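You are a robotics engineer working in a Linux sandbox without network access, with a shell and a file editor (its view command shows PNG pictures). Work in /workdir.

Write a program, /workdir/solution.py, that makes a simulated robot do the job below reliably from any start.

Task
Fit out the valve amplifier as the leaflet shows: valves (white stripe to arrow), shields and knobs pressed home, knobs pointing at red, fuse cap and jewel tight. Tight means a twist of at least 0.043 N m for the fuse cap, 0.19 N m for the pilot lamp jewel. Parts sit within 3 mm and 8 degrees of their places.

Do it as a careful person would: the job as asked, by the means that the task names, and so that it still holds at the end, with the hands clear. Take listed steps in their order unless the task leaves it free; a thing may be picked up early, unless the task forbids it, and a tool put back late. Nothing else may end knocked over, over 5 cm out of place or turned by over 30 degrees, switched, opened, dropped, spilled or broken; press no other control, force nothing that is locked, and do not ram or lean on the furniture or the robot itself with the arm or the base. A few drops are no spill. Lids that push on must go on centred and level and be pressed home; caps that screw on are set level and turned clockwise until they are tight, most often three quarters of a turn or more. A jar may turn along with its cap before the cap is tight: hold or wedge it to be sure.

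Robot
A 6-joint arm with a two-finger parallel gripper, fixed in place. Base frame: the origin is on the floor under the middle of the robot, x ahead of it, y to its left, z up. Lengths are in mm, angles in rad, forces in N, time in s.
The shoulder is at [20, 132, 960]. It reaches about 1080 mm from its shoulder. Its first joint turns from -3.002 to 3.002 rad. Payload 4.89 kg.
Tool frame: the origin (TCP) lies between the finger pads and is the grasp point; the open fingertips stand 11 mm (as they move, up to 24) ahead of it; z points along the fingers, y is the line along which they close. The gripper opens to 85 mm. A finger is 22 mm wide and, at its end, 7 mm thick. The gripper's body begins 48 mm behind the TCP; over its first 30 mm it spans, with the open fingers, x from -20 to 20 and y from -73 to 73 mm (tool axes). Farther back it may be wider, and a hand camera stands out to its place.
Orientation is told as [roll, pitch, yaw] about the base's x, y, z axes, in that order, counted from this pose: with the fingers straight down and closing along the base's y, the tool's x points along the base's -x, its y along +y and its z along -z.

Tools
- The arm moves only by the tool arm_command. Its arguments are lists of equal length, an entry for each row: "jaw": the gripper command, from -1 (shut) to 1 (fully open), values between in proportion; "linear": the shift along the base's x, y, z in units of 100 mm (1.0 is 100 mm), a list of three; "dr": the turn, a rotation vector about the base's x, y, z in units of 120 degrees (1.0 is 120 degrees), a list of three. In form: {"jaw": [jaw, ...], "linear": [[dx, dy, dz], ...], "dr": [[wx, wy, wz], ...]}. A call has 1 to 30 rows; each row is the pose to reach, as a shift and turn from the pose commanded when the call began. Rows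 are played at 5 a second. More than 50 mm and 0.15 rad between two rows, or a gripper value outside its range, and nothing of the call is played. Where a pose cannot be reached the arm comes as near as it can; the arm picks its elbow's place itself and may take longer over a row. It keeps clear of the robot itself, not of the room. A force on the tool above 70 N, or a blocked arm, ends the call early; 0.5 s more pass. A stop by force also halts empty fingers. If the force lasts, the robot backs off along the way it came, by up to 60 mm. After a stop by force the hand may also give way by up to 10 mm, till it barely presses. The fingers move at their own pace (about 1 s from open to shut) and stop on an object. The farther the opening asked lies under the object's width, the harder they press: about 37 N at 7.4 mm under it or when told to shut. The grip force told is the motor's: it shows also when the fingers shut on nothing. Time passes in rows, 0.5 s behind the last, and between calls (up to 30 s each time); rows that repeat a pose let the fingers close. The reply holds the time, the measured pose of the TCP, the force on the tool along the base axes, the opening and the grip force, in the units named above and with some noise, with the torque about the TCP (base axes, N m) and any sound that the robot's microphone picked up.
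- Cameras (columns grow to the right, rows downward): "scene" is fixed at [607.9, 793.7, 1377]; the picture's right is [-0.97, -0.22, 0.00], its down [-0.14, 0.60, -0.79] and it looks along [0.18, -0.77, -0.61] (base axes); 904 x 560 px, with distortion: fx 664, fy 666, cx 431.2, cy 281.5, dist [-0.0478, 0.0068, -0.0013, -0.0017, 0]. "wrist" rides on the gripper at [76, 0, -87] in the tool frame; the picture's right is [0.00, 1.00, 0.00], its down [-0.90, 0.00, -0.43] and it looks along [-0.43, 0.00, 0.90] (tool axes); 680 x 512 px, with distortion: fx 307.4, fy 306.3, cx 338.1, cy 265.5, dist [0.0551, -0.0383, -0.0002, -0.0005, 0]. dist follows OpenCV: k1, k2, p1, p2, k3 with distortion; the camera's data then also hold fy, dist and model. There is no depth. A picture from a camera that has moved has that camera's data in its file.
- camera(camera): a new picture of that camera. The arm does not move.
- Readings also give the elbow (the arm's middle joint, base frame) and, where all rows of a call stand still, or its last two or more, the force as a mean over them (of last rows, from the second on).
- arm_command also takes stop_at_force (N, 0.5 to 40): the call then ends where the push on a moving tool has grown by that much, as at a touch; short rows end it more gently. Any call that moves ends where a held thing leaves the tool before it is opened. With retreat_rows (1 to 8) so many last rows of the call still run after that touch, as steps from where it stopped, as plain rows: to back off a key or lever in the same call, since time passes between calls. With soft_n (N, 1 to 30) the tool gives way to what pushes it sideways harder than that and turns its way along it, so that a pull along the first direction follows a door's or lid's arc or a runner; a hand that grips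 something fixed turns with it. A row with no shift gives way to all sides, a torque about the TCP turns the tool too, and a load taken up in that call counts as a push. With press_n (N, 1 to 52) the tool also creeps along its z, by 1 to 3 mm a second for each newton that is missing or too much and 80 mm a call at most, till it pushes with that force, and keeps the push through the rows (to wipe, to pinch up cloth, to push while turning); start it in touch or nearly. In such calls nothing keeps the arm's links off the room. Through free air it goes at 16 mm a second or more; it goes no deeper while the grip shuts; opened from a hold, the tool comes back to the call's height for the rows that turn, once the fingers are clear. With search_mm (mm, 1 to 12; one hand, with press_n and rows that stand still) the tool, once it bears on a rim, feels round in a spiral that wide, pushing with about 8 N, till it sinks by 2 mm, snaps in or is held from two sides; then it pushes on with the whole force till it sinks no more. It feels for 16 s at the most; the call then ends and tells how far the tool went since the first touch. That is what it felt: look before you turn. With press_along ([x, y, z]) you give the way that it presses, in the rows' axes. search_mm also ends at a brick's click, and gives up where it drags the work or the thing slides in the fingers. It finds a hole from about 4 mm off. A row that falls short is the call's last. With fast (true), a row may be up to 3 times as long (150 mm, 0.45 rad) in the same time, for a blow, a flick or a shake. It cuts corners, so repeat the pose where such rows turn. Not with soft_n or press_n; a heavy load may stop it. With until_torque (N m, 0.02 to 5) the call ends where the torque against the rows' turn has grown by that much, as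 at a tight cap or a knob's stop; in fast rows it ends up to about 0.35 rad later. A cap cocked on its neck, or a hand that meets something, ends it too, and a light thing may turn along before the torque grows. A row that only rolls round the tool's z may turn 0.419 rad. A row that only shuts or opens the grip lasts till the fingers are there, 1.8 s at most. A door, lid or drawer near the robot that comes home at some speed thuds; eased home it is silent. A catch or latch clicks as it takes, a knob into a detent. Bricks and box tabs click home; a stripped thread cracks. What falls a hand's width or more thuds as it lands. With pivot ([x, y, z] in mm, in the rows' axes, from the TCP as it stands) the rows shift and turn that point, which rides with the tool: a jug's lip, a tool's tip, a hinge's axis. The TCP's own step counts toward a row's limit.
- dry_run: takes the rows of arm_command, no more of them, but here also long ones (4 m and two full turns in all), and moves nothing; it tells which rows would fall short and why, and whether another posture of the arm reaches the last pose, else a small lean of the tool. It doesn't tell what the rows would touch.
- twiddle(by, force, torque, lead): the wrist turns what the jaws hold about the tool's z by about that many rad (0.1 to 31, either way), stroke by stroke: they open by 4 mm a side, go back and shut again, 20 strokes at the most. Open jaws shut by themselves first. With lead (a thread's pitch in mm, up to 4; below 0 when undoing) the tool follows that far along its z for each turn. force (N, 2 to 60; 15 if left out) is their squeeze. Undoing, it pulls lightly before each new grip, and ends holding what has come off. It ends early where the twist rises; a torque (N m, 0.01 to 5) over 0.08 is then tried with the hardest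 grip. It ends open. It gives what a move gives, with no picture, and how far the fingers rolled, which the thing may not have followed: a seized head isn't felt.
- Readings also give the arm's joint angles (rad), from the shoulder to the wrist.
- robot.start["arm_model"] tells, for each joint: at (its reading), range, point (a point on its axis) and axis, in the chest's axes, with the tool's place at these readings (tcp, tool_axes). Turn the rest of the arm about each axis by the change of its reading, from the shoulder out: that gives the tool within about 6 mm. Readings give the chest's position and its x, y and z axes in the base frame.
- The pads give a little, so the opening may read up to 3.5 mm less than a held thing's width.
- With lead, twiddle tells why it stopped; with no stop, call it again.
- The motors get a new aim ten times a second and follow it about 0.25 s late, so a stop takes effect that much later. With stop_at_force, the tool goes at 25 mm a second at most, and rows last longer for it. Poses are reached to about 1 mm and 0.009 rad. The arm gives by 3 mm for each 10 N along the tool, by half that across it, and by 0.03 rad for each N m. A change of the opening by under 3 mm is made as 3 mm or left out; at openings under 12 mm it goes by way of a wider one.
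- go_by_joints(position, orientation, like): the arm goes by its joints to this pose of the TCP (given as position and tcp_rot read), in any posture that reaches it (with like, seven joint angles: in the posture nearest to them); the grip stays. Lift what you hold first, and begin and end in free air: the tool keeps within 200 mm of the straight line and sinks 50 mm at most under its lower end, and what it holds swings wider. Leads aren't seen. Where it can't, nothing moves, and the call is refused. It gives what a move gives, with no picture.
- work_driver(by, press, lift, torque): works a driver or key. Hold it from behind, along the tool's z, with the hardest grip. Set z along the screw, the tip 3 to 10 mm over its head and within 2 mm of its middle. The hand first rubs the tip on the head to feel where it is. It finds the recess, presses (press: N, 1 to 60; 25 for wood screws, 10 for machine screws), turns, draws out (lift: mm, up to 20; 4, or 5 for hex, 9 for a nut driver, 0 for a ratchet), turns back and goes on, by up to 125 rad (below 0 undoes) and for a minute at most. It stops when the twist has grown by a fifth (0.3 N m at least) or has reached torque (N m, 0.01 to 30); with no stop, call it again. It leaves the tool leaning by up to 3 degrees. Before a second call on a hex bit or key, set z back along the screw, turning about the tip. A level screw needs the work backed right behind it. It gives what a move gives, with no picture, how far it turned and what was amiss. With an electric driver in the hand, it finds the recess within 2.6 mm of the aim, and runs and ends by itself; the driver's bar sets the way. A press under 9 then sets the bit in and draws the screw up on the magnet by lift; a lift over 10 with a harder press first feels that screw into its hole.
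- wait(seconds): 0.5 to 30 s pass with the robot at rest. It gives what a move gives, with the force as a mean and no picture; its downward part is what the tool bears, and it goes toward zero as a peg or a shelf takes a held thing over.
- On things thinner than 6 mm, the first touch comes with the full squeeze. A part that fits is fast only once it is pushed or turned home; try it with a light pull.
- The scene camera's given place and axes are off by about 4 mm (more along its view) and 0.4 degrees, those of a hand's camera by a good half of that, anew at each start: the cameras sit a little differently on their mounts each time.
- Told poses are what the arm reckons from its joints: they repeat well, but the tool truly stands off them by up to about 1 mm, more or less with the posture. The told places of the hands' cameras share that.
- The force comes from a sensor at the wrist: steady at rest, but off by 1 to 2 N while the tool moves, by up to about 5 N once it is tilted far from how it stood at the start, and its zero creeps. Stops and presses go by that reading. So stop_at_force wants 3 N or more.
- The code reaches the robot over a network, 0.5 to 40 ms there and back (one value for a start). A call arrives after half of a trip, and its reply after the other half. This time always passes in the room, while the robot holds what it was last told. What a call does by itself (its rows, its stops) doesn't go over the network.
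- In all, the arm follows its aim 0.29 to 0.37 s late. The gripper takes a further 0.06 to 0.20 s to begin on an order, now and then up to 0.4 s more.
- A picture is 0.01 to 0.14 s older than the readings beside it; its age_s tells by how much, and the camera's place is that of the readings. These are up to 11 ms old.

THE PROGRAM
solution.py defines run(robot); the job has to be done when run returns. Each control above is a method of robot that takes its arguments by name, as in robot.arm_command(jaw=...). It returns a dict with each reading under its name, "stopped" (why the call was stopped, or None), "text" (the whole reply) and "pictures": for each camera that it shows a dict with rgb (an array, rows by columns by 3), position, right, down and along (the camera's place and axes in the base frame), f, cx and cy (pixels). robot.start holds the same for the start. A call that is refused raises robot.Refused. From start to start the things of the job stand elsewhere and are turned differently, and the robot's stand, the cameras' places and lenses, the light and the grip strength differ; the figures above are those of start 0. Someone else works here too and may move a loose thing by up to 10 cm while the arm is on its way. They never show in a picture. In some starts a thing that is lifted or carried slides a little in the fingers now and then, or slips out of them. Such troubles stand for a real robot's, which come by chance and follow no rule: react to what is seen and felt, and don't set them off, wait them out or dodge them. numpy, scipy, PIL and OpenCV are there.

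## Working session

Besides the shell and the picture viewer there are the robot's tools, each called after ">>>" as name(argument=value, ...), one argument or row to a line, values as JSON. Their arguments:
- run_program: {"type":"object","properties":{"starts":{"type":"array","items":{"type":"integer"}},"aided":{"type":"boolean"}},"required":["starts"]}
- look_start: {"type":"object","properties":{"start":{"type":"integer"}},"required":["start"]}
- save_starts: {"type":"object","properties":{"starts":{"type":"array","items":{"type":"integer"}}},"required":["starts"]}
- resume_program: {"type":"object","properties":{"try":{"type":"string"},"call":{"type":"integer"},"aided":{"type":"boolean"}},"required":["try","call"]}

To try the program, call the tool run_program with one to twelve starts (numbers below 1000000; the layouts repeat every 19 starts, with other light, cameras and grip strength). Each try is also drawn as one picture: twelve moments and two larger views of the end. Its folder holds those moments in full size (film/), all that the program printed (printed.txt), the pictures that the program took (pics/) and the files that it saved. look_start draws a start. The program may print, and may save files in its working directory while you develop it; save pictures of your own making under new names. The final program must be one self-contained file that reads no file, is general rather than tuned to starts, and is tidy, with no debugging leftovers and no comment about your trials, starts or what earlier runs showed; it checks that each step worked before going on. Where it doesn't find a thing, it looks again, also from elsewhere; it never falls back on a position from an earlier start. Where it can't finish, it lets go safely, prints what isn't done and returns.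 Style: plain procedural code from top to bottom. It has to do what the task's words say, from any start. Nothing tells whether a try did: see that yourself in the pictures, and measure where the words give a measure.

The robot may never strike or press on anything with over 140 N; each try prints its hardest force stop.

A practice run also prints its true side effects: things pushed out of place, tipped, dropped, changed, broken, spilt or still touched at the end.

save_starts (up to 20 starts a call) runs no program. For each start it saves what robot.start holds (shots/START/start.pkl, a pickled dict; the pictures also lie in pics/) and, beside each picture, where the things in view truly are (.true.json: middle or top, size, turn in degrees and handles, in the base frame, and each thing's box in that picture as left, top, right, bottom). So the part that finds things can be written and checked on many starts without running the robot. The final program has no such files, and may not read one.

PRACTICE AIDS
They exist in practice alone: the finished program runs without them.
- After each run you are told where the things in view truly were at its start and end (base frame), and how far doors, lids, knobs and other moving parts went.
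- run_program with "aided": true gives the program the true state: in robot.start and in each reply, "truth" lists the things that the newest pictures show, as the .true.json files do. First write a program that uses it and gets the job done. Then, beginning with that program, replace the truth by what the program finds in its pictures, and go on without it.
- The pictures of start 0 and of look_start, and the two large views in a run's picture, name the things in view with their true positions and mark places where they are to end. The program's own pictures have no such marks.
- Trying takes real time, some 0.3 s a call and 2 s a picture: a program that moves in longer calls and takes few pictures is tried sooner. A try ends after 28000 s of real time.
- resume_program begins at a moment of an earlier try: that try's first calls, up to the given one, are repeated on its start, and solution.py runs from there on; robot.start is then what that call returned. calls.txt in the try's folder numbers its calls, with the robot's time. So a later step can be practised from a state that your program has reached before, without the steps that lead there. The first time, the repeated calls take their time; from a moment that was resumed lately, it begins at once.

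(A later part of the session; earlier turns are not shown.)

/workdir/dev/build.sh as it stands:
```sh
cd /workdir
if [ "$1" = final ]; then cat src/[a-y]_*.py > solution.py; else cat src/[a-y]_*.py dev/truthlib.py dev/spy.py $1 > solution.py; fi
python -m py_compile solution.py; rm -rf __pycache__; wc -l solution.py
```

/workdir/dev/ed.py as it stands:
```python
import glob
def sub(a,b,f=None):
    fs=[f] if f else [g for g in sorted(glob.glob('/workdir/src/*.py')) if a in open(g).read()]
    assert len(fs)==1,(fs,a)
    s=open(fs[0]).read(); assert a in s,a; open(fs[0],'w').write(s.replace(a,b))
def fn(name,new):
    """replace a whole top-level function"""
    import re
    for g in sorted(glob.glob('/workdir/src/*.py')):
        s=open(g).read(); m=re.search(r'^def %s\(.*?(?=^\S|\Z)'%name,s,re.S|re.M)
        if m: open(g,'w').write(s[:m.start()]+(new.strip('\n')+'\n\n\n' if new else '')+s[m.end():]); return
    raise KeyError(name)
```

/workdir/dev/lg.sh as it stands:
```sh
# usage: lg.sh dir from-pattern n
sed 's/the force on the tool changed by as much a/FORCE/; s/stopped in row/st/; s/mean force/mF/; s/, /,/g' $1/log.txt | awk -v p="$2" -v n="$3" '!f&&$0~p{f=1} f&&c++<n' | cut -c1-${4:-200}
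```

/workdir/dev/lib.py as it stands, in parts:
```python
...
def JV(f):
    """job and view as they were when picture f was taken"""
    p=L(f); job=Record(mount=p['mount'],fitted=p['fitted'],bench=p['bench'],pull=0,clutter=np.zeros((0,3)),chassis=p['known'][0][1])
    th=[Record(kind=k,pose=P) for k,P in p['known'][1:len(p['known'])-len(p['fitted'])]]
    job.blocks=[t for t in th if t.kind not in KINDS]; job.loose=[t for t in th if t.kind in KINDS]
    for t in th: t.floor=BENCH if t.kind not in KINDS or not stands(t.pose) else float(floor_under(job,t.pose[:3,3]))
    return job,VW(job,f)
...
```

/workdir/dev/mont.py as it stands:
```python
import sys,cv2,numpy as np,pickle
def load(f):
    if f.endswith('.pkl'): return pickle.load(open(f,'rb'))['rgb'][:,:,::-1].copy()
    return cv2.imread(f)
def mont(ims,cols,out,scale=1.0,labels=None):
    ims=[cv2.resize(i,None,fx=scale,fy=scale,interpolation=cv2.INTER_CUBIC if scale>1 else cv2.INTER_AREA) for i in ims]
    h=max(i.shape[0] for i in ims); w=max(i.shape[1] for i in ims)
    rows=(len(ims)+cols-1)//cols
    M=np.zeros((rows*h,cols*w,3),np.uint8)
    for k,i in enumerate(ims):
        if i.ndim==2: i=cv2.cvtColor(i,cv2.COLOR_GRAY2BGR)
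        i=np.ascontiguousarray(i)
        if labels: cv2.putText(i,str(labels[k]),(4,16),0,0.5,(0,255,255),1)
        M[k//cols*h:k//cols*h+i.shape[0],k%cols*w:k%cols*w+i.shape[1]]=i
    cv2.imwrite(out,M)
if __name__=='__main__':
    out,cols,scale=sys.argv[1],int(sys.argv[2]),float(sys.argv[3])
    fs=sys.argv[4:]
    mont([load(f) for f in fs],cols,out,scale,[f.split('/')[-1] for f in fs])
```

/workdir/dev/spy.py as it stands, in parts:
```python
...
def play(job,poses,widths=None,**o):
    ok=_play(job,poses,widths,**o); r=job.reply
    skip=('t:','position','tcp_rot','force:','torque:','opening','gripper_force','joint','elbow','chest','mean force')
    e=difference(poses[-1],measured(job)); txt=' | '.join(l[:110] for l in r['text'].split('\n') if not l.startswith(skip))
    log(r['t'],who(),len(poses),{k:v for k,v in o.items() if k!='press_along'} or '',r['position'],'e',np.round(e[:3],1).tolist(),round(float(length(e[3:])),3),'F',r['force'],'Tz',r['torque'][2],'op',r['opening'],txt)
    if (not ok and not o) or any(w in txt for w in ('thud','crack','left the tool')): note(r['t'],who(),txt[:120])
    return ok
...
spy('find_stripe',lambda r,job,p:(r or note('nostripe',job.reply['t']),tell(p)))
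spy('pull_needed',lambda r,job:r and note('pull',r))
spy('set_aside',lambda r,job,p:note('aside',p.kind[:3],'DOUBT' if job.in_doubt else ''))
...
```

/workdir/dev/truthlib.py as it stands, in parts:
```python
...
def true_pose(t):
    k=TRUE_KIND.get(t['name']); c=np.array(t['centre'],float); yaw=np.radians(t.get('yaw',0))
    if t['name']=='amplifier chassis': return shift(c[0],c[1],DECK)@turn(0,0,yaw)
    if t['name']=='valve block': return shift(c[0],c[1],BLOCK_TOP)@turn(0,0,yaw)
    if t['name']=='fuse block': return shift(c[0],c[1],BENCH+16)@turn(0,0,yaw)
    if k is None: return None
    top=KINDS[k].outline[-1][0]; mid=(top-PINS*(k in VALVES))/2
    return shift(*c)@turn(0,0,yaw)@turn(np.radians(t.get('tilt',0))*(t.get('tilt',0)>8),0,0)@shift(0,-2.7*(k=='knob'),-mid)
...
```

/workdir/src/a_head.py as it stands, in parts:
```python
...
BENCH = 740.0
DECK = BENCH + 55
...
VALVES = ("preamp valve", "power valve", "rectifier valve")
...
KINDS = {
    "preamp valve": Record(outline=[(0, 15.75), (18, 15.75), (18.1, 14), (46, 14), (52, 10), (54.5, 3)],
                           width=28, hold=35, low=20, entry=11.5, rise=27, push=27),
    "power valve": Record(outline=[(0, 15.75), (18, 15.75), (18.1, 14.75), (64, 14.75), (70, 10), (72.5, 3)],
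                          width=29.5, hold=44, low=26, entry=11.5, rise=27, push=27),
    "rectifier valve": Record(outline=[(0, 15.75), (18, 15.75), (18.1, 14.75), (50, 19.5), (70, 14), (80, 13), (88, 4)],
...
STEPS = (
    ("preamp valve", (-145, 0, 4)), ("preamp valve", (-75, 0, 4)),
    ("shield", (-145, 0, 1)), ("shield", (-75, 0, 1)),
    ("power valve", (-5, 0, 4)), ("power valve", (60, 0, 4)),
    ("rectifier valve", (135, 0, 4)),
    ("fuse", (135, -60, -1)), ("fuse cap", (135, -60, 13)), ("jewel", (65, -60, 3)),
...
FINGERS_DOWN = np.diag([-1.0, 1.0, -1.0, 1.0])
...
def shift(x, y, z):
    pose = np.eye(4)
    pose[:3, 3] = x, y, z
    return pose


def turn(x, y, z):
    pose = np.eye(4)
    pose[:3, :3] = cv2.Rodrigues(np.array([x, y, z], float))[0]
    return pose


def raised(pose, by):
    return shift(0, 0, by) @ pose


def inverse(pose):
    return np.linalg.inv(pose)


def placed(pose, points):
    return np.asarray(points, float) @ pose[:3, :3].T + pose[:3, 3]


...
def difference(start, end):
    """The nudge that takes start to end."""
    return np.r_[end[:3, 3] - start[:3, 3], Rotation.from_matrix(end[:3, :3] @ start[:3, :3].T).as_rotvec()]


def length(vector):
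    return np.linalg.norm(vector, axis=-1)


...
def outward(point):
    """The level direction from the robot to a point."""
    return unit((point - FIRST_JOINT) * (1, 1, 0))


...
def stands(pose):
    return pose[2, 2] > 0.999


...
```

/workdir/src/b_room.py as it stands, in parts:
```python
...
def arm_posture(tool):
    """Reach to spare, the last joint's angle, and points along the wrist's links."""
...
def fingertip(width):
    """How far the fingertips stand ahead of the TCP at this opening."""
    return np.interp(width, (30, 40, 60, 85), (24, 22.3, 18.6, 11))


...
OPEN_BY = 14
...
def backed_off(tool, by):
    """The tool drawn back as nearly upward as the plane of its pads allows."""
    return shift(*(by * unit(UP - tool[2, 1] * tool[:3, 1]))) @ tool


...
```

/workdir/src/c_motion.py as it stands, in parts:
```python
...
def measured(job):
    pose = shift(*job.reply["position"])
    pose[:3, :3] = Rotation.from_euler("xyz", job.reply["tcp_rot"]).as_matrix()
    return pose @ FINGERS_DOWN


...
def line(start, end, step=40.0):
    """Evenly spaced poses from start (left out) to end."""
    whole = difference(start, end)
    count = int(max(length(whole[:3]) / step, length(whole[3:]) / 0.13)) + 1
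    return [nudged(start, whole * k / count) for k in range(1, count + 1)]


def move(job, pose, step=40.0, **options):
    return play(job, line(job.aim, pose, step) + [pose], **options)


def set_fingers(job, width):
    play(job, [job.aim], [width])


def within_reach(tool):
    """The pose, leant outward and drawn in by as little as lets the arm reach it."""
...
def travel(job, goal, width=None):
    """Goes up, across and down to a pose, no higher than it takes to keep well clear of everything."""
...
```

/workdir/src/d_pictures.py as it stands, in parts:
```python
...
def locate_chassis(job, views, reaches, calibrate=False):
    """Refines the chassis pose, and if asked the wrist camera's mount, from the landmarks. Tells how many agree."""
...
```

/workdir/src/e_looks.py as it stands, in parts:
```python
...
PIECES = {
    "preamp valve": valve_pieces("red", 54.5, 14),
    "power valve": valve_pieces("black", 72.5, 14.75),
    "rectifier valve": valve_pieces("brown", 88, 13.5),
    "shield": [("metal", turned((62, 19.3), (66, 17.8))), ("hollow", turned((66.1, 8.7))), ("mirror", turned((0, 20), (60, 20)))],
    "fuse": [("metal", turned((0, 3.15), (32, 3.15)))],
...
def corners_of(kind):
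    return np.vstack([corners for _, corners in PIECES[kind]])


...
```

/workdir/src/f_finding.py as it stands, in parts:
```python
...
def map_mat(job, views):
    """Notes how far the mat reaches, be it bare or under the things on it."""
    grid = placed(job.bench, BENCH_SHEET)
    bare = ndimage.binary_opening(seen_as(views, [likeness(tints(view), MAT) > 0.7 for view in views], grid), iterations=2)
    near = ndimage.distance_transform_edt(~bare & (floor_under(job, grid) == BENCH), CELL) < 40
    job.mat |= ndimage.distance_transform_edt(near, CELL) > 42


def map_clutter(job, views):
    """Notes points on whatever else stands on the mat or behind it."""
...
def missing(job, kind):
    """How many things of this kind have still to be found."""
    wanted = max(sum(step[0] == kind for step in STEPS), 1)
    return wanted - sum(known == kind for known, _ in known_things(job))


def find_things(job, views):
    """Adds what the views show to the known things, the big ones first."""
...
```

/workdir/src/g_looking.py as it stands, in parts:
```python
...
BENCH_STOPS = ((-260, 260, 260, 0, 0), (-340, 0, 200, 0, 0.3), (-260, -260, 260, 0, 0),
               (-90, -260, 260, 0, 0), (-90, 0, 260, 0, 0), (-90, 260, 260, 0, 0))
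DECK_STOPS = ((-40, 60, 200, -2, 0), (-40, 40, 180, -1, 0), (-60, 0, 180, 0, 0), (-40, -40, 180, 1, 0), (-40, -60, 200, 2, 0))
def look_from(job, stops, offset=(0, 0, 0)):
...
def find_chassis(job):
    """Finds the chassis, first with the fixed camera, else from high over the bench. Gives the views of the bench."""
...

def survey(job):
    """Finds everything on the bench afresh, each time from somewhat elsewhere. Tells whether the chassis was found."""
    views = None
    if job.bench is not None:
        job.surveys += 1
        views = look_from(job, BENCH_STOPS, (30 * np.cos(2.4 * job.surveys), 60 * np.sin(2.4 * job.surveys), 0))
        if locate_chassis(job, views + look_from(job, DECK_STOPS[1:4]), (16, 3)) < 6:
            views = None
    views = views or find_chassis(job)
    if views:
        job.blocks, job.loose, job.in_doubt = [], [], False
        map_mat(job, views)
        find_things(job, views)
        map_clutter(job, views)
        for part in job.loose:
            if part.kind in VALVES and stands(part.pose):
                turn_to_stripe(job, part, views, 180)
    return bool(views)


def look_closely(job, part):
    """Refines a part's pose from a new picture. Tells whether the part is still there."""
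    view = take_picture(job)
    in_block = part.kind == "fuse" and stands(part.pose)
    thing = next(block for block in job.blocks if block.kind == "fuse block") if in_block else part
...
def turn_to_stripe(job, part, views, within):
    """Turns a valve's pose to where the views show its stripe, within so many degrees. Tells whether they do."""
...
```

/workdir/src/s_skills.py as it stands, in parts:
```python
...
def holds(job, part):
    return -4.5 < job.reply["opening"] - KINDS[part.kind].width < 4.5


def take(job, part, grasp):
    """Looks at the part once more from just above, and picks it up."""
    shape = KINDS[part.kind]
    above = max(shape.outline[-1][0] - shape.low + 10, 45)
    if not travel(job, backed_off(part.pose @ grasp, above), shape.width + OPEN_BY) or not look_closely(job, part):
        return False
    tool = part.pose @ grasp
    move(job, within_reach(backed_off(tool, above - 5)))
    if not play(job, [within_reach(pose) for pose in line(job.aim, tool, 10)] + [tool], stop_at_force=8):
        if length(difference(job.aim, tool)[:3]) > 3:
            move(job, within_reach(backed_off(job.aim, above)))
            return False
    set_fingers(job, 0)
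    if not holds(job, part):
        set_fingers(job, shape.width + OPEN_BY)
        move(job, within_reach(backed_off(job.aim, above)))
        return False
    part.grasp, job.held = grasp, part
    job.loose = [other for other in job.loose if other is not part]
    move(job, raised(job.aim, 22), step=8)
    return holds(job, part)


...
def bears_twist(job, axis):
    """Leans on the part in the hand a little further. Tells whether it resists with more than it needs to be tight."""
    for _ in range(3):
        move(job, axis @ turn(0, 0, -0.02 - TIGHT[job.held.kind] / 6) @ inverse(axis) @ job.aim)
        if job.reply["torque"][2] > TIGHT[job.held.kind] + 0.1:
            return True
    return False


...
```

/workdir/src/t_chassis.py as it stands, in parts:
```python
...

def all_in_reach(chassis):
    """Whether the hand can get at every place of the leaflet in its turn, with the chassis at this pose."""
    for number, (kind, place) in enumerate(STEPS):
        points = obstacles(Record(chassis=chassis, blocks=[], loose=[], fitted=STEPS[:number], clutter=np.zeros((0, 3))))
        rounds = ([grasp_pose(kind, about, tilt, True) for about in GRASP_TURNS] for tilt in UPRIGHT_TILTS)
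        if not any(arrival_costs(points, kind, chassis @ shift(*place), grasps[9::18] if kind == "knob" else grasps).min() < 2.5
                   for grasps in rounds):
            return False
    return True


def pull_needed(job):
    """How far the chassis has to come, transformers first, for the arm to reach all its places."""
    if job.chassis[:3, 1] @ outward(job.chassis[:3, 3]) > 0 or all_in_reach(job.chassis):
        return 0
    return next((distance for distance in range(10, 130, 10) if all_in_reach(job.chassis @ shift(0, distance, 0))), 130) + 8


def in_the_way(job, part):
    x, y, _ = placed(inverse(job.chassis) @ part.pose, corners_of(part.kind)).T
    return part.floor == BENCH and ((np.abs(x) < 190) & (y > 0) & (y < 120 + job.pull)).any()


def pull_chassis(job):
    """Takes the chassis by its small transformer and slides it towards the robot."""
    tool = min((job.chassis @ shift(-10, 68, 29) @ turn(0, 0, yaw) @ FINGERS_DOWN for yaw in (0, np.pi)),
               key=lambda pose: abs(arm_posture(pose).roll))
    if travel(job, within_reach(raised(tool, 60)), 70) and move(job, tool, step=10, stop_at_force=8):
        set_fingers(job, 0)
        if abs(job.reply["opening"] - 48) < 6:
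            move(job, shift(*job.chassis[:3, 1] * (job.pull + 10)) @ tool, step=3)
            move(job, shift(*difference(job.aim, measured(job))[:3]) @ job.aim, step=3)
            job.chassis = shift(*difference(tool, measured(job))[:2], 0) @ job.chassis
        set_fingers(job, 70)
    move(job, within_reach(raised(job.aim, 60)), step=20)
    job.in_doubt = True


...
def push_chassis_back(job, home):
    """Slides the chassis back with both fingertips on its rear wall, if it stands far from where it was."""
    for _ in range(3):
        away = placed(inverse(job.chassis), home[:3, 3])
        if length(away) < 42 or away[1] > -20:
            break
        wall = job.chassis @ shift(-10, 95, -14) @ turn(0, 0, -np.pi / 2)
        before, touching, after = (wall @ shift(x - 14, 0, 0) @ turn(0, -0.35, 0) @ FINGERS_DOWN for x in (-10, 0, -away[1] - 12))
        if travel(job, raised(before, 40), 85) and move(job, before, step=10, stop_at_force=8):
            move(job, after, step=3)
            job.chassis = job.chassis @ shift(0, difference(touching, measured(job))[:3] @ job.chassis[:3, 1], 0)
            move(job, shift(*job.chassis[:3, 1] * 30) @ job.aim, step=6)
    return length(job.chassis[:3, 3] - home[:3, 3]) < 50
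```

```bash
cd /workdir; grep -n 'push_chassis' runs/011_start10/log.txt runs/010_start1[01]/log.txt | sed 's/, /,/g' | cut -c20-260; tail -5 runs/011_start10/calls.txt | cut -c1-200; sh dev/lg.sh runs/011_start6 '===== fuse ' 95 170
```

```text
g.txt:547:977.0 travel<push_chassis_back 15  [785.3,139.3,820.4] e [-0.3,0.5,-0.6] 0.006 F [0.8,0.3,0.2] Tz 0.01 op 85.1 
g.txt:548:979.4 move<push_chassis_back 6 {'stop_at_force': 8} [785.3,139.4,780.8] e [-0.3,0.6,-0.2] 0.006 F [-0.4,0.5,0.5] Tz 0.0 op 85.1 
g.txt:549:983.4 move<push_chassis_back 28  [814.3,140.8,781.9] e [-49.5,3.5,0.9] 0.033 F [-4.3,0.2,2.7] Tz -0.03 op 85.9 stops so far: 1,the hardest at 70 N | stopped in row 18: the force on the tool passed its limit at 70 N (the readings ar
g.txt:550:NOTE 983.4 move<push_chassis_back stops so far: 1,the hardest at 70 N | stopped in row 18: the force on the tool passed its limit at 70 N (the readings a
g.txt:551:985.5 move<push_chassis_back 7  [785.7,140.8,780.9] e [1.4,-0.6,-1.0] 0.004 F [0.4,0.4,0.4] Tz -0.01 op 85.1 stops so far: 1,the hardest at 70 N
g.txt:552:988.6 travel<push_chassis_back 12  [803.9,138.7,820.6] e [-0.4,0.2,-0.4] 0.002 F [0.2,0.2,0.2] Tz 0.02 op 85.1 stops so far: 1,the hardest at 70 N
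g.txt:553:991.0 move<push_chassis_back 6 {'stop_at_force': 8} [804.0,138.8,780.4] e [-0.3,0.3,-0.6] 0.002 F [0.5,0.7,0.4] Tz -0.01 op 85.1 stops so far: 1,the hardest at 70 N
g.txt:554:994.5 move<push_chassis_back 21  [827.7,139.9,780.4] e [-36.1,2.6,-0.6] 0.029 F [-3.9,-1.0,2.8] Tz 0.06 op 85.9 stops so far: 2,the hardest at 70 N | stopped in row 15: the force on the tool passed its limit at 70 N (the readings a
g.txt:555:NOTE 994.5 move<push_chassis_back stops so far: 2,the hardest at 70 N | stopped in row 15: the force on the tool passed its limit at 70 N (the readings a
g.txt:556:996.6 move<push_chassis_back 7  [798.9,139.9,780.4] e [1.2,-0.6,0.0] 0.003 F [1.0,0.4,0.9] Tz -0.01 op 85.1 stops so far: 2,the hardest at 70 N
g.txt:557:999.6 travel<push_chassis_back 12  [817.7,138.6,820.2] e [0.0,0.4,-0.8] 0.004 F [0.3,-0.2,0.6] Tz 0.04 op 85.1 stops so far: 2,the hardest at 70 N
g.txt:558:1002.1 move<push_chassis_back 6 {'stop_at_force': 8} [817.7,138.6,780.6] e [0.0,0.4,-0.4] 0.004 F [0.8,0.4,1.0] Tz -0.01 op 85.1 stops so far: 2,the hardest at 70 N
g.txt:559:1006.2 move<push_chassis_back 17  [852.1,139.6,780.9] e [-11.7,2.3,-0.1] 0.023 F [-40.7,1.6,8.4] Tz 0.23 op 86.6 stops so far: 2,the hardest at 70 N
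g.txt:560:1007.6 move<push_chassis_back 7  [841.4,138.0,780.1] e [7.6,0.1,-0.9] 0.003 F [0.4,0.0,0.5] Tz 0.01 op 85.1 stops so far: 2,the hardest at 70 N | stopped in row 5: the held thing left the tool; the commanded pose is now the measure
g.txt:561:NOTE 1007.6 move<push_chassis_back stops so far: 2,the hardest at 70 N | stopped in row 5: the held thing left the tool; the commanded pose is now the mea
435 999.6 s arm_command
436 1002.1 s arm_command
437 1006.2 s arm_command
438 1007.6 s arm_command
439 1011.5 s arm_command
===== fuse (135,-60,-1)
354.1 travel<take 17  [623.8,210.2,834.3] e [-0.8,-0.1,0.3] 0.003 F [-0.1,-0.1,0.0] Tz 0.0 op 20.4 
PIC 40 close
>> look_closely 0.1s (True,'fuse [623.8 210.1 744. ] t0 err [0.2 0.8 0.  0.  0. ]')
355.1 move<take 2  [623.9,210.2,829.3] e [0.1,0.1,0.3] 0.003 F [-0.4,-0.2,0.1] Tz 0.01 op 20.4 
357.5 take<fit 6 {'stop_at_force': 8} [623.4,210.2,789.0] e [-0.4,0.1,0.0] 0.003 F [-0.4,-0.1,0.0] Tz 0.01 op 20.4 
358.9 set_fingers<take 1  [623.4,210.2,789.0] e [-0.4,0.1,0.0] 0.003 F [-0.3,0.1,0.0] Tz 0.01 op 6.5 
360.3 move<take 4  [623.3,210.4,811.2] e [-0.5,0.3,0.2] 0.003 F [-0.3,-0.3,-0.6] Tz 0.01 op 6.5 
363.8 travel<carry 14  [870.5,109.5,864.3] e [-0.4,-0.6,0.3] 0.007 F [-0.4,-0.2,-0.2] Tz 0.02 op 6.5 
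PIC 41 held
INHAND [ 0.6 -0.7 -0.3  0.   0.6]
>> locate_chassis 0.0s 2
364.9 move<feel_into 2  [870.3,110.7,862.3] e [-0.7,0.4,0.3] 0.007 F [0.0,0.1,-0.3] Tz 0.01 op 6.5 
367.1 move<feel_into 8 {'stop_at_force': 5} [870.0,110.3,838.8] e [-1.0,0.0,0.8] 0.009 F [-1.0,2.4,0.3] Tz 0.02 op 6.5 
368.1 set_fingers<let_go 1  [871.2,110.5,838.6] e [1.2,0.2,-0.2] 0.009 F [-0.3,-0.2,-0.2] Tz 0.02 op 16.0 
369.1 let_go<fit 2  [870.7,110.4,857.1] e [-0.5,-0.2,-0.5] 0.0 F [-0.1,-0.1,-0.3] Tz 0.0 op 16.0 
>> fit 0.2s (True,'cost 1.5 tilt 0')
>> carry_out 0.6s True
===== fuse cap (135,-60,13)
373.0 travel<take 14  [617.6,20.3,810.7] e [-0.9,-0.4,-0.8] 0.006 F [-0.5,-0.1,-0.1] Tz 0.01 op 32.6 
PIC 42 close
>> look_closely 0.1s (True,'fuse cap [617.8  20.3 740. ] t0 err [ 0.2  0.6  0.  -0.   0. ]')
374.1 move<take 2  [617.8,20.1,806.7] e [0.0,-0.2,0.2] 0.006 F [-0.6,-0.2,-0.2] Tz 0.02 op 32.6 
376.5 take<fit 6 {'stop_at_force': 8} [618.1,20.2,766.6] e [0.3,-0.1,0.1] 0.006 F [-0.5,-0.1,-0.4] Tz 0.0 op 32.6 
377.9 set_fingers<take 1  [618.1,20.3,766.6] e [0.3,0.0,0.1] 0.006 F [-0.2,0.2,-0.3] Tz 0.0 op 18.7 
379.3 move<take 4  [618.4,20.2,789.1] e [0.6,-0.1,0.6] 0.006 F [0.0,-0.1,-0.2] Tz 0.01 op 18.7 
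383.2 travel<carry 16  [871.2,110.2,852.6] e [0.2,-0.1,0.1] 0.007 F [0.1,-0.5,-0.1] Tz 0.02 op 18.7 
PIC 43 held
INHAND [-0.3 -0.3 -0.1 -0.  -0.3]
>> locate_chassis 0.0s 2
384.2 move<feel_into 2  [871.2,110.1,850.6] e [0.4,-0.2,0.1] 0.006 F [-0.1,-0.3,-0.2] Tz 0.01 op 18.7 
385.9 move<feel_into 6 {'stop_at_force': 5} [871.0,110.8,837.7] e [0.2,0.5,4.2] 0.007 F [-0.5,-0.7,-1.1] Tz 0.01 op 18.7 st 6: FORCEs was asked; the commanded pose now li
388.0 screw_tight<fit 7 {'until_torque': 0.123} [870.9,110.6,837.6] e [-0.4,0.0,-0.1] 0.003 F [-0.7,-0.9,-0.5] Tz 0.0 op 18.7 
393.4 screw_tight<fit 19  [870.9,111.3,838.0] e [0.4,0.6,0.3] 0.004 F [-0.9,0.7,0.8] Tz 0.01 op 18.7 
397.2 screw_tight<fit 16 {'until_torque': 0.123} [870.9,110.6,837.7] e [-0.4,0.0,0.1] 0.005 F [-0.1,-0.7,0.2] Tz 0.01 op 18.7 
402.7 screw_tight<fit 19  [870.8,111.1,838.1] e [0.3,0.4,0.5] 0.0 F [-1.0,1.0,-0.2] Tz 0.01 op 18.7 
406.5 screw_tight<fit 16 {'until_torque': 0.123} [870.9,110.6,837.8] e [-0.4,0.0,0.4] 0.003 F [-3.4,-1.3,0.4] Tz 0.02 op 18.7 
411.8 screw_tight<fit 19  [870.9,111.2,837.3] e [0.4,0.5,-0.1] 0.003 F [-0.9,0.3,-0.2] Tz 0.02 op 18.7 
415.6 screw_tight<fit 16 {'until_torque': 0.123} [870.9,110.5,836.9] e [-0.4,-0.1,-0.2] 0.002 F [-1.5,-1.5,-0.3] Tz 0.02 op 18.7 
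420.9 screw_tight<fit 19  [870.8,111.3,837.3] e [0.3,0.6,0.2] 0.005 F [-2.0,1.2,-0.8] Tz 0.02 op 19.0 
424.7 screw_tight<fit 16 {'until_torque': 0.123} [871.0,110.5,836.9] e [-0.3,-0.1,0.0] 0.002 F [-0.7,-0.6,-0.2] Tz 0.02 op 18.7 
430.0 screw_tight<fit 19  [870.7,110.8,837.1] e [0.2,0.1,0.2] 0.003 F [-0.1,-0.4,-0.2] Tz 0.01 op 19.0 
433.8 screw_tight<fit 16 {'until_torque': 0.123} [870.9,110.7,836.7] e [-0.4,0.1,0.1] 0.005 F [-3.8,-1.2,0.4] Tz 0.02 op 19.0 
439.3 screw_tight<fit 19  [871.1,111.2,836.6] e [0.6,0.5,-0.0] 0.001 F [-0.1,0.2,-0.6] Tz 0.01 op 19.0 
443.1 screw_tight<fit 16 {'until_torque': 0.123} [870.9,110.8,836.2] e [-0.4,0.2,-0.2] 0.004 F [-0.4,-0.7,-0.4] Tz 0.01 op 19.0 
448.6 screw_tight<fit 19  [870.8,111.3,836.4] e [0.3,0.6,-0.0] 0.003 F [-0.8,0.6,-0.4] Tz 0.01 op 19.7 
452.4 screw_tight<fit 16 {'until_torque': 0.123} [870.8,110.8,836.1] e [-0.5,0.2,-0.1] 0.003 F [-3.5,-0.8,0.3] Tz 0.01 op 19.7 
457.9 screw_tight<fit 19  [870.5,111.0,836.2] e [-0.0,0.3,0.0] 0.004 F [0.3,-0.5,0.3] Tz 0.02 op 19.7 
461.7 screw_tight<fit 16 {'until_torque': 0.123} [870.9,110.9,836.0] e [-0.4,0.3,0.1] 0.109 F [0.2,-0.8,-0.1] Tz -0.07 op 19.7 st 16: the torque grew by the amount asked;
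462.7 move<bears_twist 2  [870.9,110.9,836.0] e [-0.0,0.0,0.0] 0.005 F [-0.3,-0.6,-0.1] Tz 0.08 op 19.7 
463.7 move<bears_twist 2  [870.9,110.9,836.0] e [-0.0,0.0,0.0] 0.008 F [-0.3,-0.7,-0.5] Tz 0.08 op 19.7 
464.7 move<bears_twist 2  [871.0,110.8,835.9] e [0.0,-0.1,-0.1] 0.012 F [-0.5,-1.0,-0.3] Tz 0.2 op 19.7 
465.7 set_fingers<let_go 1  [871.0,110.9,836.0] e [0.0,0.1,0.1] 0.009 F [-0.1,-0.3,-0.4] Tz 0.01 op 28.6 
466.7 let_go<fit 2  [870.6,110.6,858.1] e [-0.4,-0.2,0.7] 0.009 F [0.0,-0.4,-0.2] Tz 0.0 op 28.6 
>> fit 0.4s (True,'cost 0.5 tilt 0')
>> carry_out 0.5s True
===== jewel (65,-60,3)
472.7 travel<take 22  [684.9,139.3,809.7] e [0.2,0.2,-0.8] 0.005 F [-0.3,-0.3,0.1] Tz 0.02 op 33.3 
PIC 44 close
>> look_closely 0.1s (True,'jewel [683.7 137.6 740. ] t0 err [ 0.2  1.3 -0.5 -0.   0. ]')
473.8 move<take 2  [684.1,137.9,805.8] e [0.4,0.3,0.3] 0.003 F [0.1,-0.2,0.2] Tz 0.0 op 33.3 
476.2 take<fit 6 {'stop_at_force': 8} [683.6,138.0,765.7] e [-0.1,0.4,0.2] 0.003 F [-0.3,-0.1,0.6] Tz 0.0 op 33.3 
477.6 set_fingers<take 1  [683.6,138.0,765.8] e [-0.1,0.4,0.3] 0.003 F [-0.2,-0.2,0.5] Tz 0.01 op 19.0 
479.0 move<take 4  [683.6,137.9,786.7] e [-0.1,0.3,-0.8] 0.003 F [-0.5,-0.3,-0.7] Tz 0.0 op 19.0 
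482.9 travel<carry 16  [869.1,180.5,839.2] e [0.3,0.3,-0.3] 0.005 F [0.1,0.0,-0.5] Tz 0.01 op 19.0 
PIC 45 held
INHAND [ 0.9 -0.6 -0.2 -0.  -0.3]
>> locate_chassis 0.0s 4
483.9 move<feel_into 2  [869.0,180.3,837.0] e [-0.0,0.4,-0.5] 0.005 F [0.1,-0.2,0.0] Tz 0.02 op 19.0 
485.5 move<feel_into 5 {'stop_at_force': 5} [868.6,180.9,826.8] e [-0.4,1.0,4.3] 0.005 F [-2.5,-0.3,-0.9] Tz 0.03 op 18.7 st 5: FORCEs was asked; the commanded pose now l
487.7 screw_tight<fit 8 {'until_torque': 0.27} [869.5,180.8,828.7] e [0.1,-0.1,1.9] 0.006 F [-0.8,0.0,-0.1] Tz 0.01 op 18.7 
493.4 screw_tight<fit 20  [867.9,180.0,825.9] e [-0.1,-0.2,-0.9] 0.007 F [-2.5,1.1,0.1] Tz 0.01 op 19.0 
497.4 screw_tight<fit 17 {'until_torque': 0.27} [867.9,181.3,825.6] e [-1.5,0.4,-1.1] 0.004 F [-7.2,1.7,1.1] Tz 0.02 op 19.0 
503.4 screw_tight<fit 20  [868.1,179.9,826.5] e [0.1,-0.3,-0.2] 0.009 F [-2.0,-1.3,0.9] Tz 0.0 op 19.0 
507.6 screw_tight<fit 17 {'until_torque': 0.27} [868.4,180.8,826.0] e [-1.0,-0.1,-0.4] 0.006 F [-4.4,-1.1,0.7] Tz 0.03 op 18.7 
513.3 screw_tight<fit 20  [868.4,180.3,825.7] e [0.4,0.1,-0.7] 0.006 F [-4.0,1.2,0.3] Tz 0.01 op 19.0 
517.4 screw_tight<fit 17 {'until_torque': 0.27} [868.3,181.2,825.9] e [-1.1,0.3,-0.3] 0.007 F [-6.3,-0.8,1.1] Tz 0.02 op 19.0 
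523.5 screw_tight<fit 20  [868.5,180.9,826.4] e [0.5,0.7,0.2] 0.007 F [-3.6,1.3,-0.5] Tz 0.0 op 18.7 
527.5 screw_tight<fit 17 {'until_torque': 0.27} [868.6,180.8,826.1] e [-0.8,-0.1,0.2] 0.007 F [-7.4,-0.9,0.6] Tz 0.03 op 18.7 
533.7 screw_tight<fit 20  [868.4,180.5,825.4] e [0.4,0.3,-0.5] 0.007 F [-3.6,1.2,-0.1] Tz 0.0 op 19.0 
537.7 screw_tight<fit 17 {'until_torque': 0.27} [868.3,180.9,825.1] e [-1.1,-0.0,-0.6] 0.006 F [-7.3,-0.8,0.4] Tz 0.03 op 19.0 
544.0 screw_tight<fit 20  [868.4,180.6,825.1] e [0.4,0.4,-0.6] 0.008 F [-3.4,1.3,0.5] Tz -0.01 op 18.7 
548.0 screw_tight<fit 17 {'until_torque': 0.27} [868.4,180.9,825.0] e [-1.0,-0.0,-0.4] 0.01 F [-7.2,-1.6,0.5] Tz 0.02 op 18.7 
554.4 screw_tight<fit 20  [868.4,180.8,825.4] e [0.4,0.6,-0.0] 0.001 F [-2.3,0.5,0.3] Tz 0.0 op 19.0 
558.4 screw_tight<fit 17 {'until_torque': 0.27} [868.5,180.9,825.2] e [-0.9,-0.0,0.0] 0.007 F [-7.4,-0.4,0.6] Tz 0.03 op 19.7 
564.3 screw_tight<fit 20  [868.6,181.0,824.9] e [0.6,0.8,-0.3] 0.006 F [-3.1,1.3,0.1] Tz -0.01 op 18.7 
568.6 screw_tight<fit 17 {'until_torque': 0.27} [869.2,180.3,824.6] e [-0.2,-0.6,-0.3] 0.018 F [-0.8,0.5,-0.5] Tz 0.03 op 18.7 st 17: the torque grew by the amount asked;
569.6 move<bears_twist 2  [869.1,180.3,824.6] e [-0.1,0.0,0.0] 0.007 F [-0.4,-0.9,-0.2] Tz 0.35 op 18.7 
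570.6 set_fingers<let_go 1  [869.2,180.3,824.7] e [-0.0,0.0,0.1] 0.003 F [0.0,-0.3,-0.7] Tz 0.03 op 28.9 
571.6 let_go<fit 2  [868.9,180.5,847.3] e [-0.4,0.2,-0.8] 0.003 F [0.1,-0.2,-0.5] Tz 0.02 op 28.9 
>> fit 0.4s (True,'cost 0.4 tilt 0')
>> carry_out 0.5s True
===== knob (-140,-60,4)
576.8 travel<take 20  [638.0,389.3,813.1] e [0.2,-0.1,-0.4] 0.003 F [-0.2,-0.5,-0.3] Tz 0.02 op 28.9 
PIC 46 close
```

```bash
cd /workdir; grep -n ' 97[0-9]\.' runs/011_start10/calls.txt; ls runs/011_start10/s*.pkl | tail -1; cd dev; python - <<'E'
from lib import *
f=sorted(glob.glob('../runs/011_start10/s[0-9]*.pkl'))[-1]; job,v=JV(f); print(repr(job.chassis.round(4).tolist()))
E
```

```text
424:424 970.2 s arm_command
425:425 971.2 s arm_command
426:426 972.3 s arm_command
427:427 977.0 s arm_command
428:428 979.4 s arm_command
runs/011_start10/s064held.pkl
[[0.0198, -0.9998, 0.0, 904.7436], [0.9998, 0.0198, 0.0, 146.3977], [0.0, 0.0, 1.0, 795.0], [0.0, 0.0, 0.0, 1.0]]
```

```bash
cd /workdir; cat > dev/x1.py <<'E'

def run(robot):
    job = Record(robot=robot, reply=robot.start, width=24, held=None, heard="", mount=np.zeros(6),
                 chassis=shift(904.74,146.4,DECK)@turn(0,0,np.arctan2(.9998,.0198)), bench=None, blocks=[], loose=[], fitted=list(STEPS), clutter=np.zeros((0, 3)),
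                 surveys=0, in_doubt=True, pull=0)
    job.aim = measured(job)
    for name,h,width,tilt,step,dist in (('open slow',-14,85,.35,1,22),('shut',-14,0,.35,3,30),('shut steep',-14,0,.6,3,30),('half',-14,50,.35,2,30)):
        wall = job.chassis @ shift(-10, 95, h) @ turn(0, 0, -np.pi / 2)
        off=11*np.cos(tilt)+fingertip(width)*np.sin(tilt)
        before, touching, after = (wall @ shift(x - off, 0, fingertip(width)-11) @ turn(0, -tilt, 0) @ FINGERS_DOWN for x in (-10, 0, dist))
        if travel(job, raised(before, 40), width) and move(job, before, step=10, stop_at_force=8):
            ok=move(job, after, step=step); r=job.reply; d=difference(touching, measured(job))[:3] @ job.chassis[:3, 1]
            print(name,ok,r['force'],r['torque'],d, r['stopped'])
            move(job, shift(*job.chassis[:3, 1] * 30) @ job.aim, step=6)
            T=[t for t in robot.camera(camera='scene')['truth'] if 'chassis' in t['name']][0]; print(T['centre'],T['yaw'])
            job.chassis=true_pose(T)
E
sh dev/build.sh dev/x1.py
```

```text
1432 solution.py
```

>>> resume_program(
  try="011_start10",
  call=426,
  aided=true,
)

```text
start 10: the program ran to its end; ended at 1023 s after 21 calls; force stops 3, the hardest at 70 N; side effects: none; picture: runs/012_start10/film.png
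truly, at the start (base frame, mm): amplifier chassis middle [985.0, 148.0, 801.0], turned 90.0 degrees; mains fuse middle [697.0, 188.0, 760.0], turned -97.0 degrees; preamp valve middle [889.0, 373.0, 774.0], turned -157.0 degrees; preamp valve middle [762.0, 150.0, 781.0], turned -125.0 degrees; valve shield middle [766.0, 70.0, 773.0], turned -96.0 degrees; valve shield middle [832.0, -32.0, 773.0], turned -128.0 degrees; power valve middle [752.0, 459.0, 755.0], turned 54.0 degrees; power valve middle [762.0, 210.0, 790.0], turned -50.0 degrees; rectifier valve middle [847.0, 269.0, 758.0], turned 59.0 degrees; fuse cap middle [834.0, 29.0, 748.0], turned -52.0 degrees; pilot lamp jewel middle [754.0, 12.0, 748.0], turned -108.0 degrees; pointer knob middle [784.0, 534.0, 748.0], turned -170.0 degrees; pointer knob middle [689.0, 330.0, 748.0], turned -158.0 degrees; pointer knob middle [688.0, 266.0, 748.0], turned -32.0 degrees; fuse block middle [697.0, 188.0, 748.0], turned -97.0 degrees
truly, at the end (base frame, mm): amplifier chassis middle [920.0, 146.0, 801.0], turned 89.0 degrees; valve shield middle [918.0, 71.0, 829.0], turned -170.0 degrees; valve shield middle [917.0, 1.0, 829.0], turned -131.0 degrees; power valve middle [921.0, 206.0, 830.0], turned 95.0 degrees; power valve middle [920.0, 141.0, 830.0], turned 97.0 degrees; rectifier valve middle [923.0, 281.0, 837.0], turned 88.0 degrees; fuse cap middle [982.0, 280.0, 816.0], turned -23.0 degrees; pilot lamp jewel middle [981.0, 210.0, 806.0], turned -89.0 degrees; pointer knob middle [974.0, 5.0, 807.0], turned 88.0 degrees; pointer knob middle [976.0, 70.0, 807.0], turned 90.0 degrees; pointer knob middle [977.0, 135.0, 807.0], turned 88.0 degrees; fuse block middle [697.0, 188.0, 748.0],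 turned -97.0 degrees; valve block middle [762.0, 270.0, 750.0], turned -90.0 degrees; white patch plug middle [874.0, 576.0, 747.0], turned -90.0 degrees
open slow True [-38.8, 0.8, 7.8] [-0.17, 0.29, 0.11] -10.422952941747148 None
[915.0, 146.0, 801.0] 89.0
shut False [-4.6, -0.1, 2.3] [-0.1, 0.05, -0.01] -1.3124045735969891 stopped in row 11: the force on the tool passed its limit at 70 N (the readings are from after the stop); the commanded pose is now the measured one
[916.0, 146.0, 801.0] 89.0
shut steep False [-4.0, -0.3, 2.5] [0.02, 0.05, 0.0] -2.1751201324005787 stopped in row 11: the force on the tool passed its limit at 70 N (the readings are from after the stop); the commanded pose is now the measured one
[918.0, 146.0, 801.0] 89.0
half False [-5.3, -1.1, 3.4] [0.11, -0.06, 0.1] -1.5896531779334804 stopped in row 15: the force on the tool passed its limit at 70 N (the readings are from after the stop); the commanded pose is now the measured one
[920.0, 146.0, 801.0] 89.0
```

```bash
cd /workdir; cat > dev/x1.py <<'E'

def run(robot):
    job = Record(robot=robot, reply=robot.start, width=24, held=None, heard="", mount=np.zeros(6),
                 chassis=shift(904.74,146.4,DECK)@turn(0,0,np.arctan2(.9998,.0198)), bench=None, blocks=[], loose=[], fitted=list(STEPS), clutter=np.zeros((0, 3)),
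                 surveys=0, in_doubt=True, pull=0)
    job.aim = measured(job)
    def tr():
        T=[t for t in robot.camera(camera='scene')['truth'] if 'chassis' in t['name']][0]; print(T['centre'],T['yaw'])
        job.chassis=true_pose(T)
    tools=[job.chassis @ shift(-20, 68, 34) @ turn(0, 0, yaw) @ FINGERS_DOWN for yaw in (np.pi/2, -np.pi/2)]
    tool = min(tools, key=lambda pose: abs(arm_posture(pose).roll))
    print(arm_posture(tool).spare, arm_posture(shift(80,0,50)@tool).spare)
    if travel(job, within_reach(raised(tool, 60)), 85) and move(job, tool, step=10, stop_at_force=8):
        set_fingers(job, 0); print(job.reply['opening'])
        for d in (20,40):
            ok=move(job, shift(*job.chassis[:3, 1] * -d) @ tool, step=3); r=job.reply; print(ok,r['force'],r['torque'],difference(tool,measured(job)),r['opening'])
        move(job, shift(*difference(job.aim, measured(job))[:3]) @ job.aim, step=3)
        set_fingers(job, 85)
    move(job, within_reach(raised(job.aim, 60)), step=20); tr()
    for name,h,width,tilt,step,dist in (('open slow',-14,85,.35,1,55),):
        wall = job.chassis @ shift(-10, 95, h) @ turn(0, 0, -np.pi / 2)
        off=11*np.cos(tilt)+fingertip(width)*np.sin(tilt)
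        before, touching, after = (wall @ shift(x - off, 0, fingertip(width)-11) @ turn(0, -tilt, 0) @ FINGERS_DOWN for x in (-10, 0, dist))
        if travel(job, raised(before, 40), width) and move(job, before, step=10, stop_at_force=8):
            ok=move(job, after, step=step); r=job.reply; d=difference(touching, measured(job))[:3] @ job.chassis[:3, 1]
            print(name,ok,r['force'],r['torque'],d, r['stopped'])
            move(job, shift(*job.chassis[:3, 1] * 30) @ job.aim, step=6); tr()
E
sh dev/build.sh dev/x1.py
```

```text
1443 solution.py
```

>>> resume_program(
  try="011_start10",
  call=426,
  aided=true,
)

```text
start 10: the program ran to its end; ended at 1013 s after 17 calls; force stops 0; side effects: none; picture: runs/013_start10/film.png
truly, at the start (base frame, mm): amplifier chassis middle [985.0, 148.0, 801.0], turned 90.0 degrees; mains fuse middle [697.0, 188.0, 760.0], turned -97.0 degrees; preamp valve middle [889.0, 373.0, 774.0], turned -157.0 degrees; preamp valve middle [762.0, 150.0, 781.0], turned -125.0 degrees; valve shield middle [766.0, 70.0, 773.0], turned -96.0 degrees; valve shield middle [832.0, -32.0, 773.0], turned -128.0 degrees; power valve middle [752.0, 459.0, 755.0], turned 54.0 degrees; power valve middle [762.0, 210.0, 790.0], turned -50.0 degrees; rectifier valve middle [847.0, 269.0, 758.0], turned 59.0 degrees; fuse cap middle [834.0, 29.0, 748.0], turned -52.0 degrees; pilot lamp jewel middle [754.0, 12.0, 748.0], turned -108.0 degrees; pointer knob middle [784.0, 534.0, 748.0], turned -170.0 degrees; pointer knob middle [689.0, 330.0, 748.0], turned -158.0 degrees; pointer knob middle [688.0, 266.0, 748.0], turned -32.0 degrees; fuse block middle [697.0, 188.0, 748.0], turned -97.0 degrees
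truly, at the end (base frame, mm): amplifier chassis middle [952.0, 147.0, 801.0], turned 90.0 degrees; valve shield middle [951.0, 72.0, 830.0], turned -166.0 degrees; valve shield middle [951.0, 2.0, 829.0], turned -130.0 degrees; power valve middle [952.0, 207.0, 830.0], turned 96.0 degrees; power valve middle [952.0, 142.0, 830.0], turned 98.0 degrees; rectifier valve middle [953.0, 282.0, 837.0], turned 89.0 degrees; fuse cap middle [1012.0, 282.0, 816.0], turned -22.0 degrees; pilot lamp jewel middle [1012.0, 212.0, 806.0], turned -88.0 degrees; pointer knob middle [1008.0, 7.0, 807.0], turned 89.0 degrees; pointer knob middle [1009.0, 72.0, 807.0], turned 90.0 degrees; pointer knob middle [1009.0, 137.0, 807.0], turned 89.0 degrees; fuse block middle [697.0, 188.0, 748.0], turned -97.0 degrees; valve block middle [762.0, 270.0, 750.0], turned -90.0 degrees; leaflet middle [1206.0, 310.0, 963.0], turned -91.0 degrees; white patch plug middle [874.0, 576.0, 747.0], turned -90.0 degrees
132.635159665405 44.63176746058855
68.0
True [-31.3, -7.9, 3.8] [-0.15, 0.51, -0.19] [10.9 -1.1 -1.9 -0.   0.  -0. ] 68.0
False [-1.1, -23.5, 6.6] [-0.08, -0.13, 0.1] [39.3 -7.7  3.1 -0.   0.  -0. ] 36.9
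[909.0, 148.0, 801.0] 89.0
open slow True [-42.8, 1.0, 8.0] [0.04, 0.12, 0.36] -43.03198942710779 None
[952.0, 147.0, 801.0] 90.0
```

```bash
cd /workdir/dev; python - <<'E'
from ed import *
fn('take','''
def take(job, part, grasp):
    """Looks at the part once more from just above, and picks it up."""
    shape = KINDS[part.kind]
    above = max(shape.outline[-1][0] - shape.low + 10, 45)
    if travel(job, backed_off(part.pose @ grasp, above), shape.width + OPEN_BY) and look_closely(job, part):
        tool = part.pose @ grasp
        move(job, within_reach(backed_off(tool, above - 5)))
        play(job, [within_reach(pose) for pose in line(job.aim, tool, 10)] + [tool], stop_at_force=8)
        if length(difference(job.aim, tool)[:3]) < 3:
            set_fingers(job, 0)
            if holds(job, part):
                part.grasp, job.held = grasp, part
                job.loose = [other for other in job.loose if other is not part]
                move(job, raised(job.aim, 22), step=8)
                return holds(job, part)
            set_fingers(job, shape.width + OPEN_BY)
        move(job, within_reach(backed_off(job.aim, above)))
    job.in_doubt = True
    return False
''')
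fn('pull_needed','''
def pull_needed(job):
    """How far the chassis has to come, transformers first, for the arm to reach all its places."""
    if job.chassis[:3, 1] @ outward(job.chassis[:3, 3]) > 0 or all_in_reach(job.chassis, 3.5):
        return 0
    return next((distance for distance in range(5, 140, 5) if all_in_reach(job.chassis @ shift(0, distance, 0), 2.5)), 140) + 2
''')
sub("def all_in_reach(chassis):","def all_in_reach(chassis, most):")
sub('''    """Whether the hand can get at every place of the leaflet in its turn, with the chassis at this pose."""''','''    """Whether, with the chassis at this pose, the hand can get at every place in its turn at no more than this cost."""''')
sub("else grasps).min() < 2.5","else grasps).min() < most")
fn('in_the_way','''
def in_the_way(job, part):
    """Whether the chassis, or a block that it shoves along, would run into the part."""
    fronts = [(-180, 180, 0, 95 + job.pull)]
    for thing in job.blocks + [part]:
        x, y, _ = placed(inverse(job.chassis) @ thing.pose, corners_of(thing.kind)).T
        shove = max((front - y.min() for left, right, back, front in fronts
                     if x.max() > left - 10 and x.min() < right + 10 and y.max() > back), default=-np.inf)
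        if shove > 0:
            fronts.append((x.min(), x.max(), y.mean(), y.max() + shove))
    return part.floor == BENCH and shove > -15
''')
sub("(job.pull + 10)","(job.pull + 9)")
sub("    for _ in range(3):\n        away","    for _ in range(5):\n        away")
sub("-away[1] - 12))","-away[1] - 5))")
sub("move(job, after, step=3)","move(job, after, step=1)")
fn('survey','''
def survey(job):
    """Finds everything on the bench afresh, and again from elsewhere if some is missing. Tells whether the chassis is there."""
    for _ in range(2):
        views = None
        if job.bench is not None:
            job.surveys += 1
            views = look_from(job, BENCH_STOPS, (30 * np.cos(2.4 * job.surveys), 60 * np.sin(2.4 * job.surveys), 0))
            if locate_chassis(job, views + look_from(job, DECK_STOPS[1:4]), (16, 3)) < 6:
                views = None
        views = views or find_chassis(job)
        if not views:
            return False
        job.blocks, job.loose, job.in_doubt = [], [], False
        map_mat(job, views)
        find_things(job, views)
        map_clutter(job, views)
        if not any(missing(job, kind) for kind in PIECES):
            break
    for part in job.loose:
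        if part.kind in VALVES and stands(part.pose):
            turn_to_stripe(job, part, views, 180)
    return True
''')
E
cat > t21.py <<'E'
from lib import *
for d in ('011_start7','011_start10','011_start11'):
    job,v=JV(sorted(glob.glob('../runs/'+d+'/s*close.pkl'))[0]); job.pull=pull_needed(job); print(d,job.pull,[p.kind for p in job.loose if in_the_way(job,p)])
E
python t21.py; cd ..; sh dev/build.sh
```

```text
011_start7 37 ['knob', 'fuse cap']
011_start10 67 ['shield', 'rectifier valve', 'fuse cap']
011_start11 117 ['power valve', 'preamp valve', 'knob', 'knob', 'knob']
1425 solution.py
```

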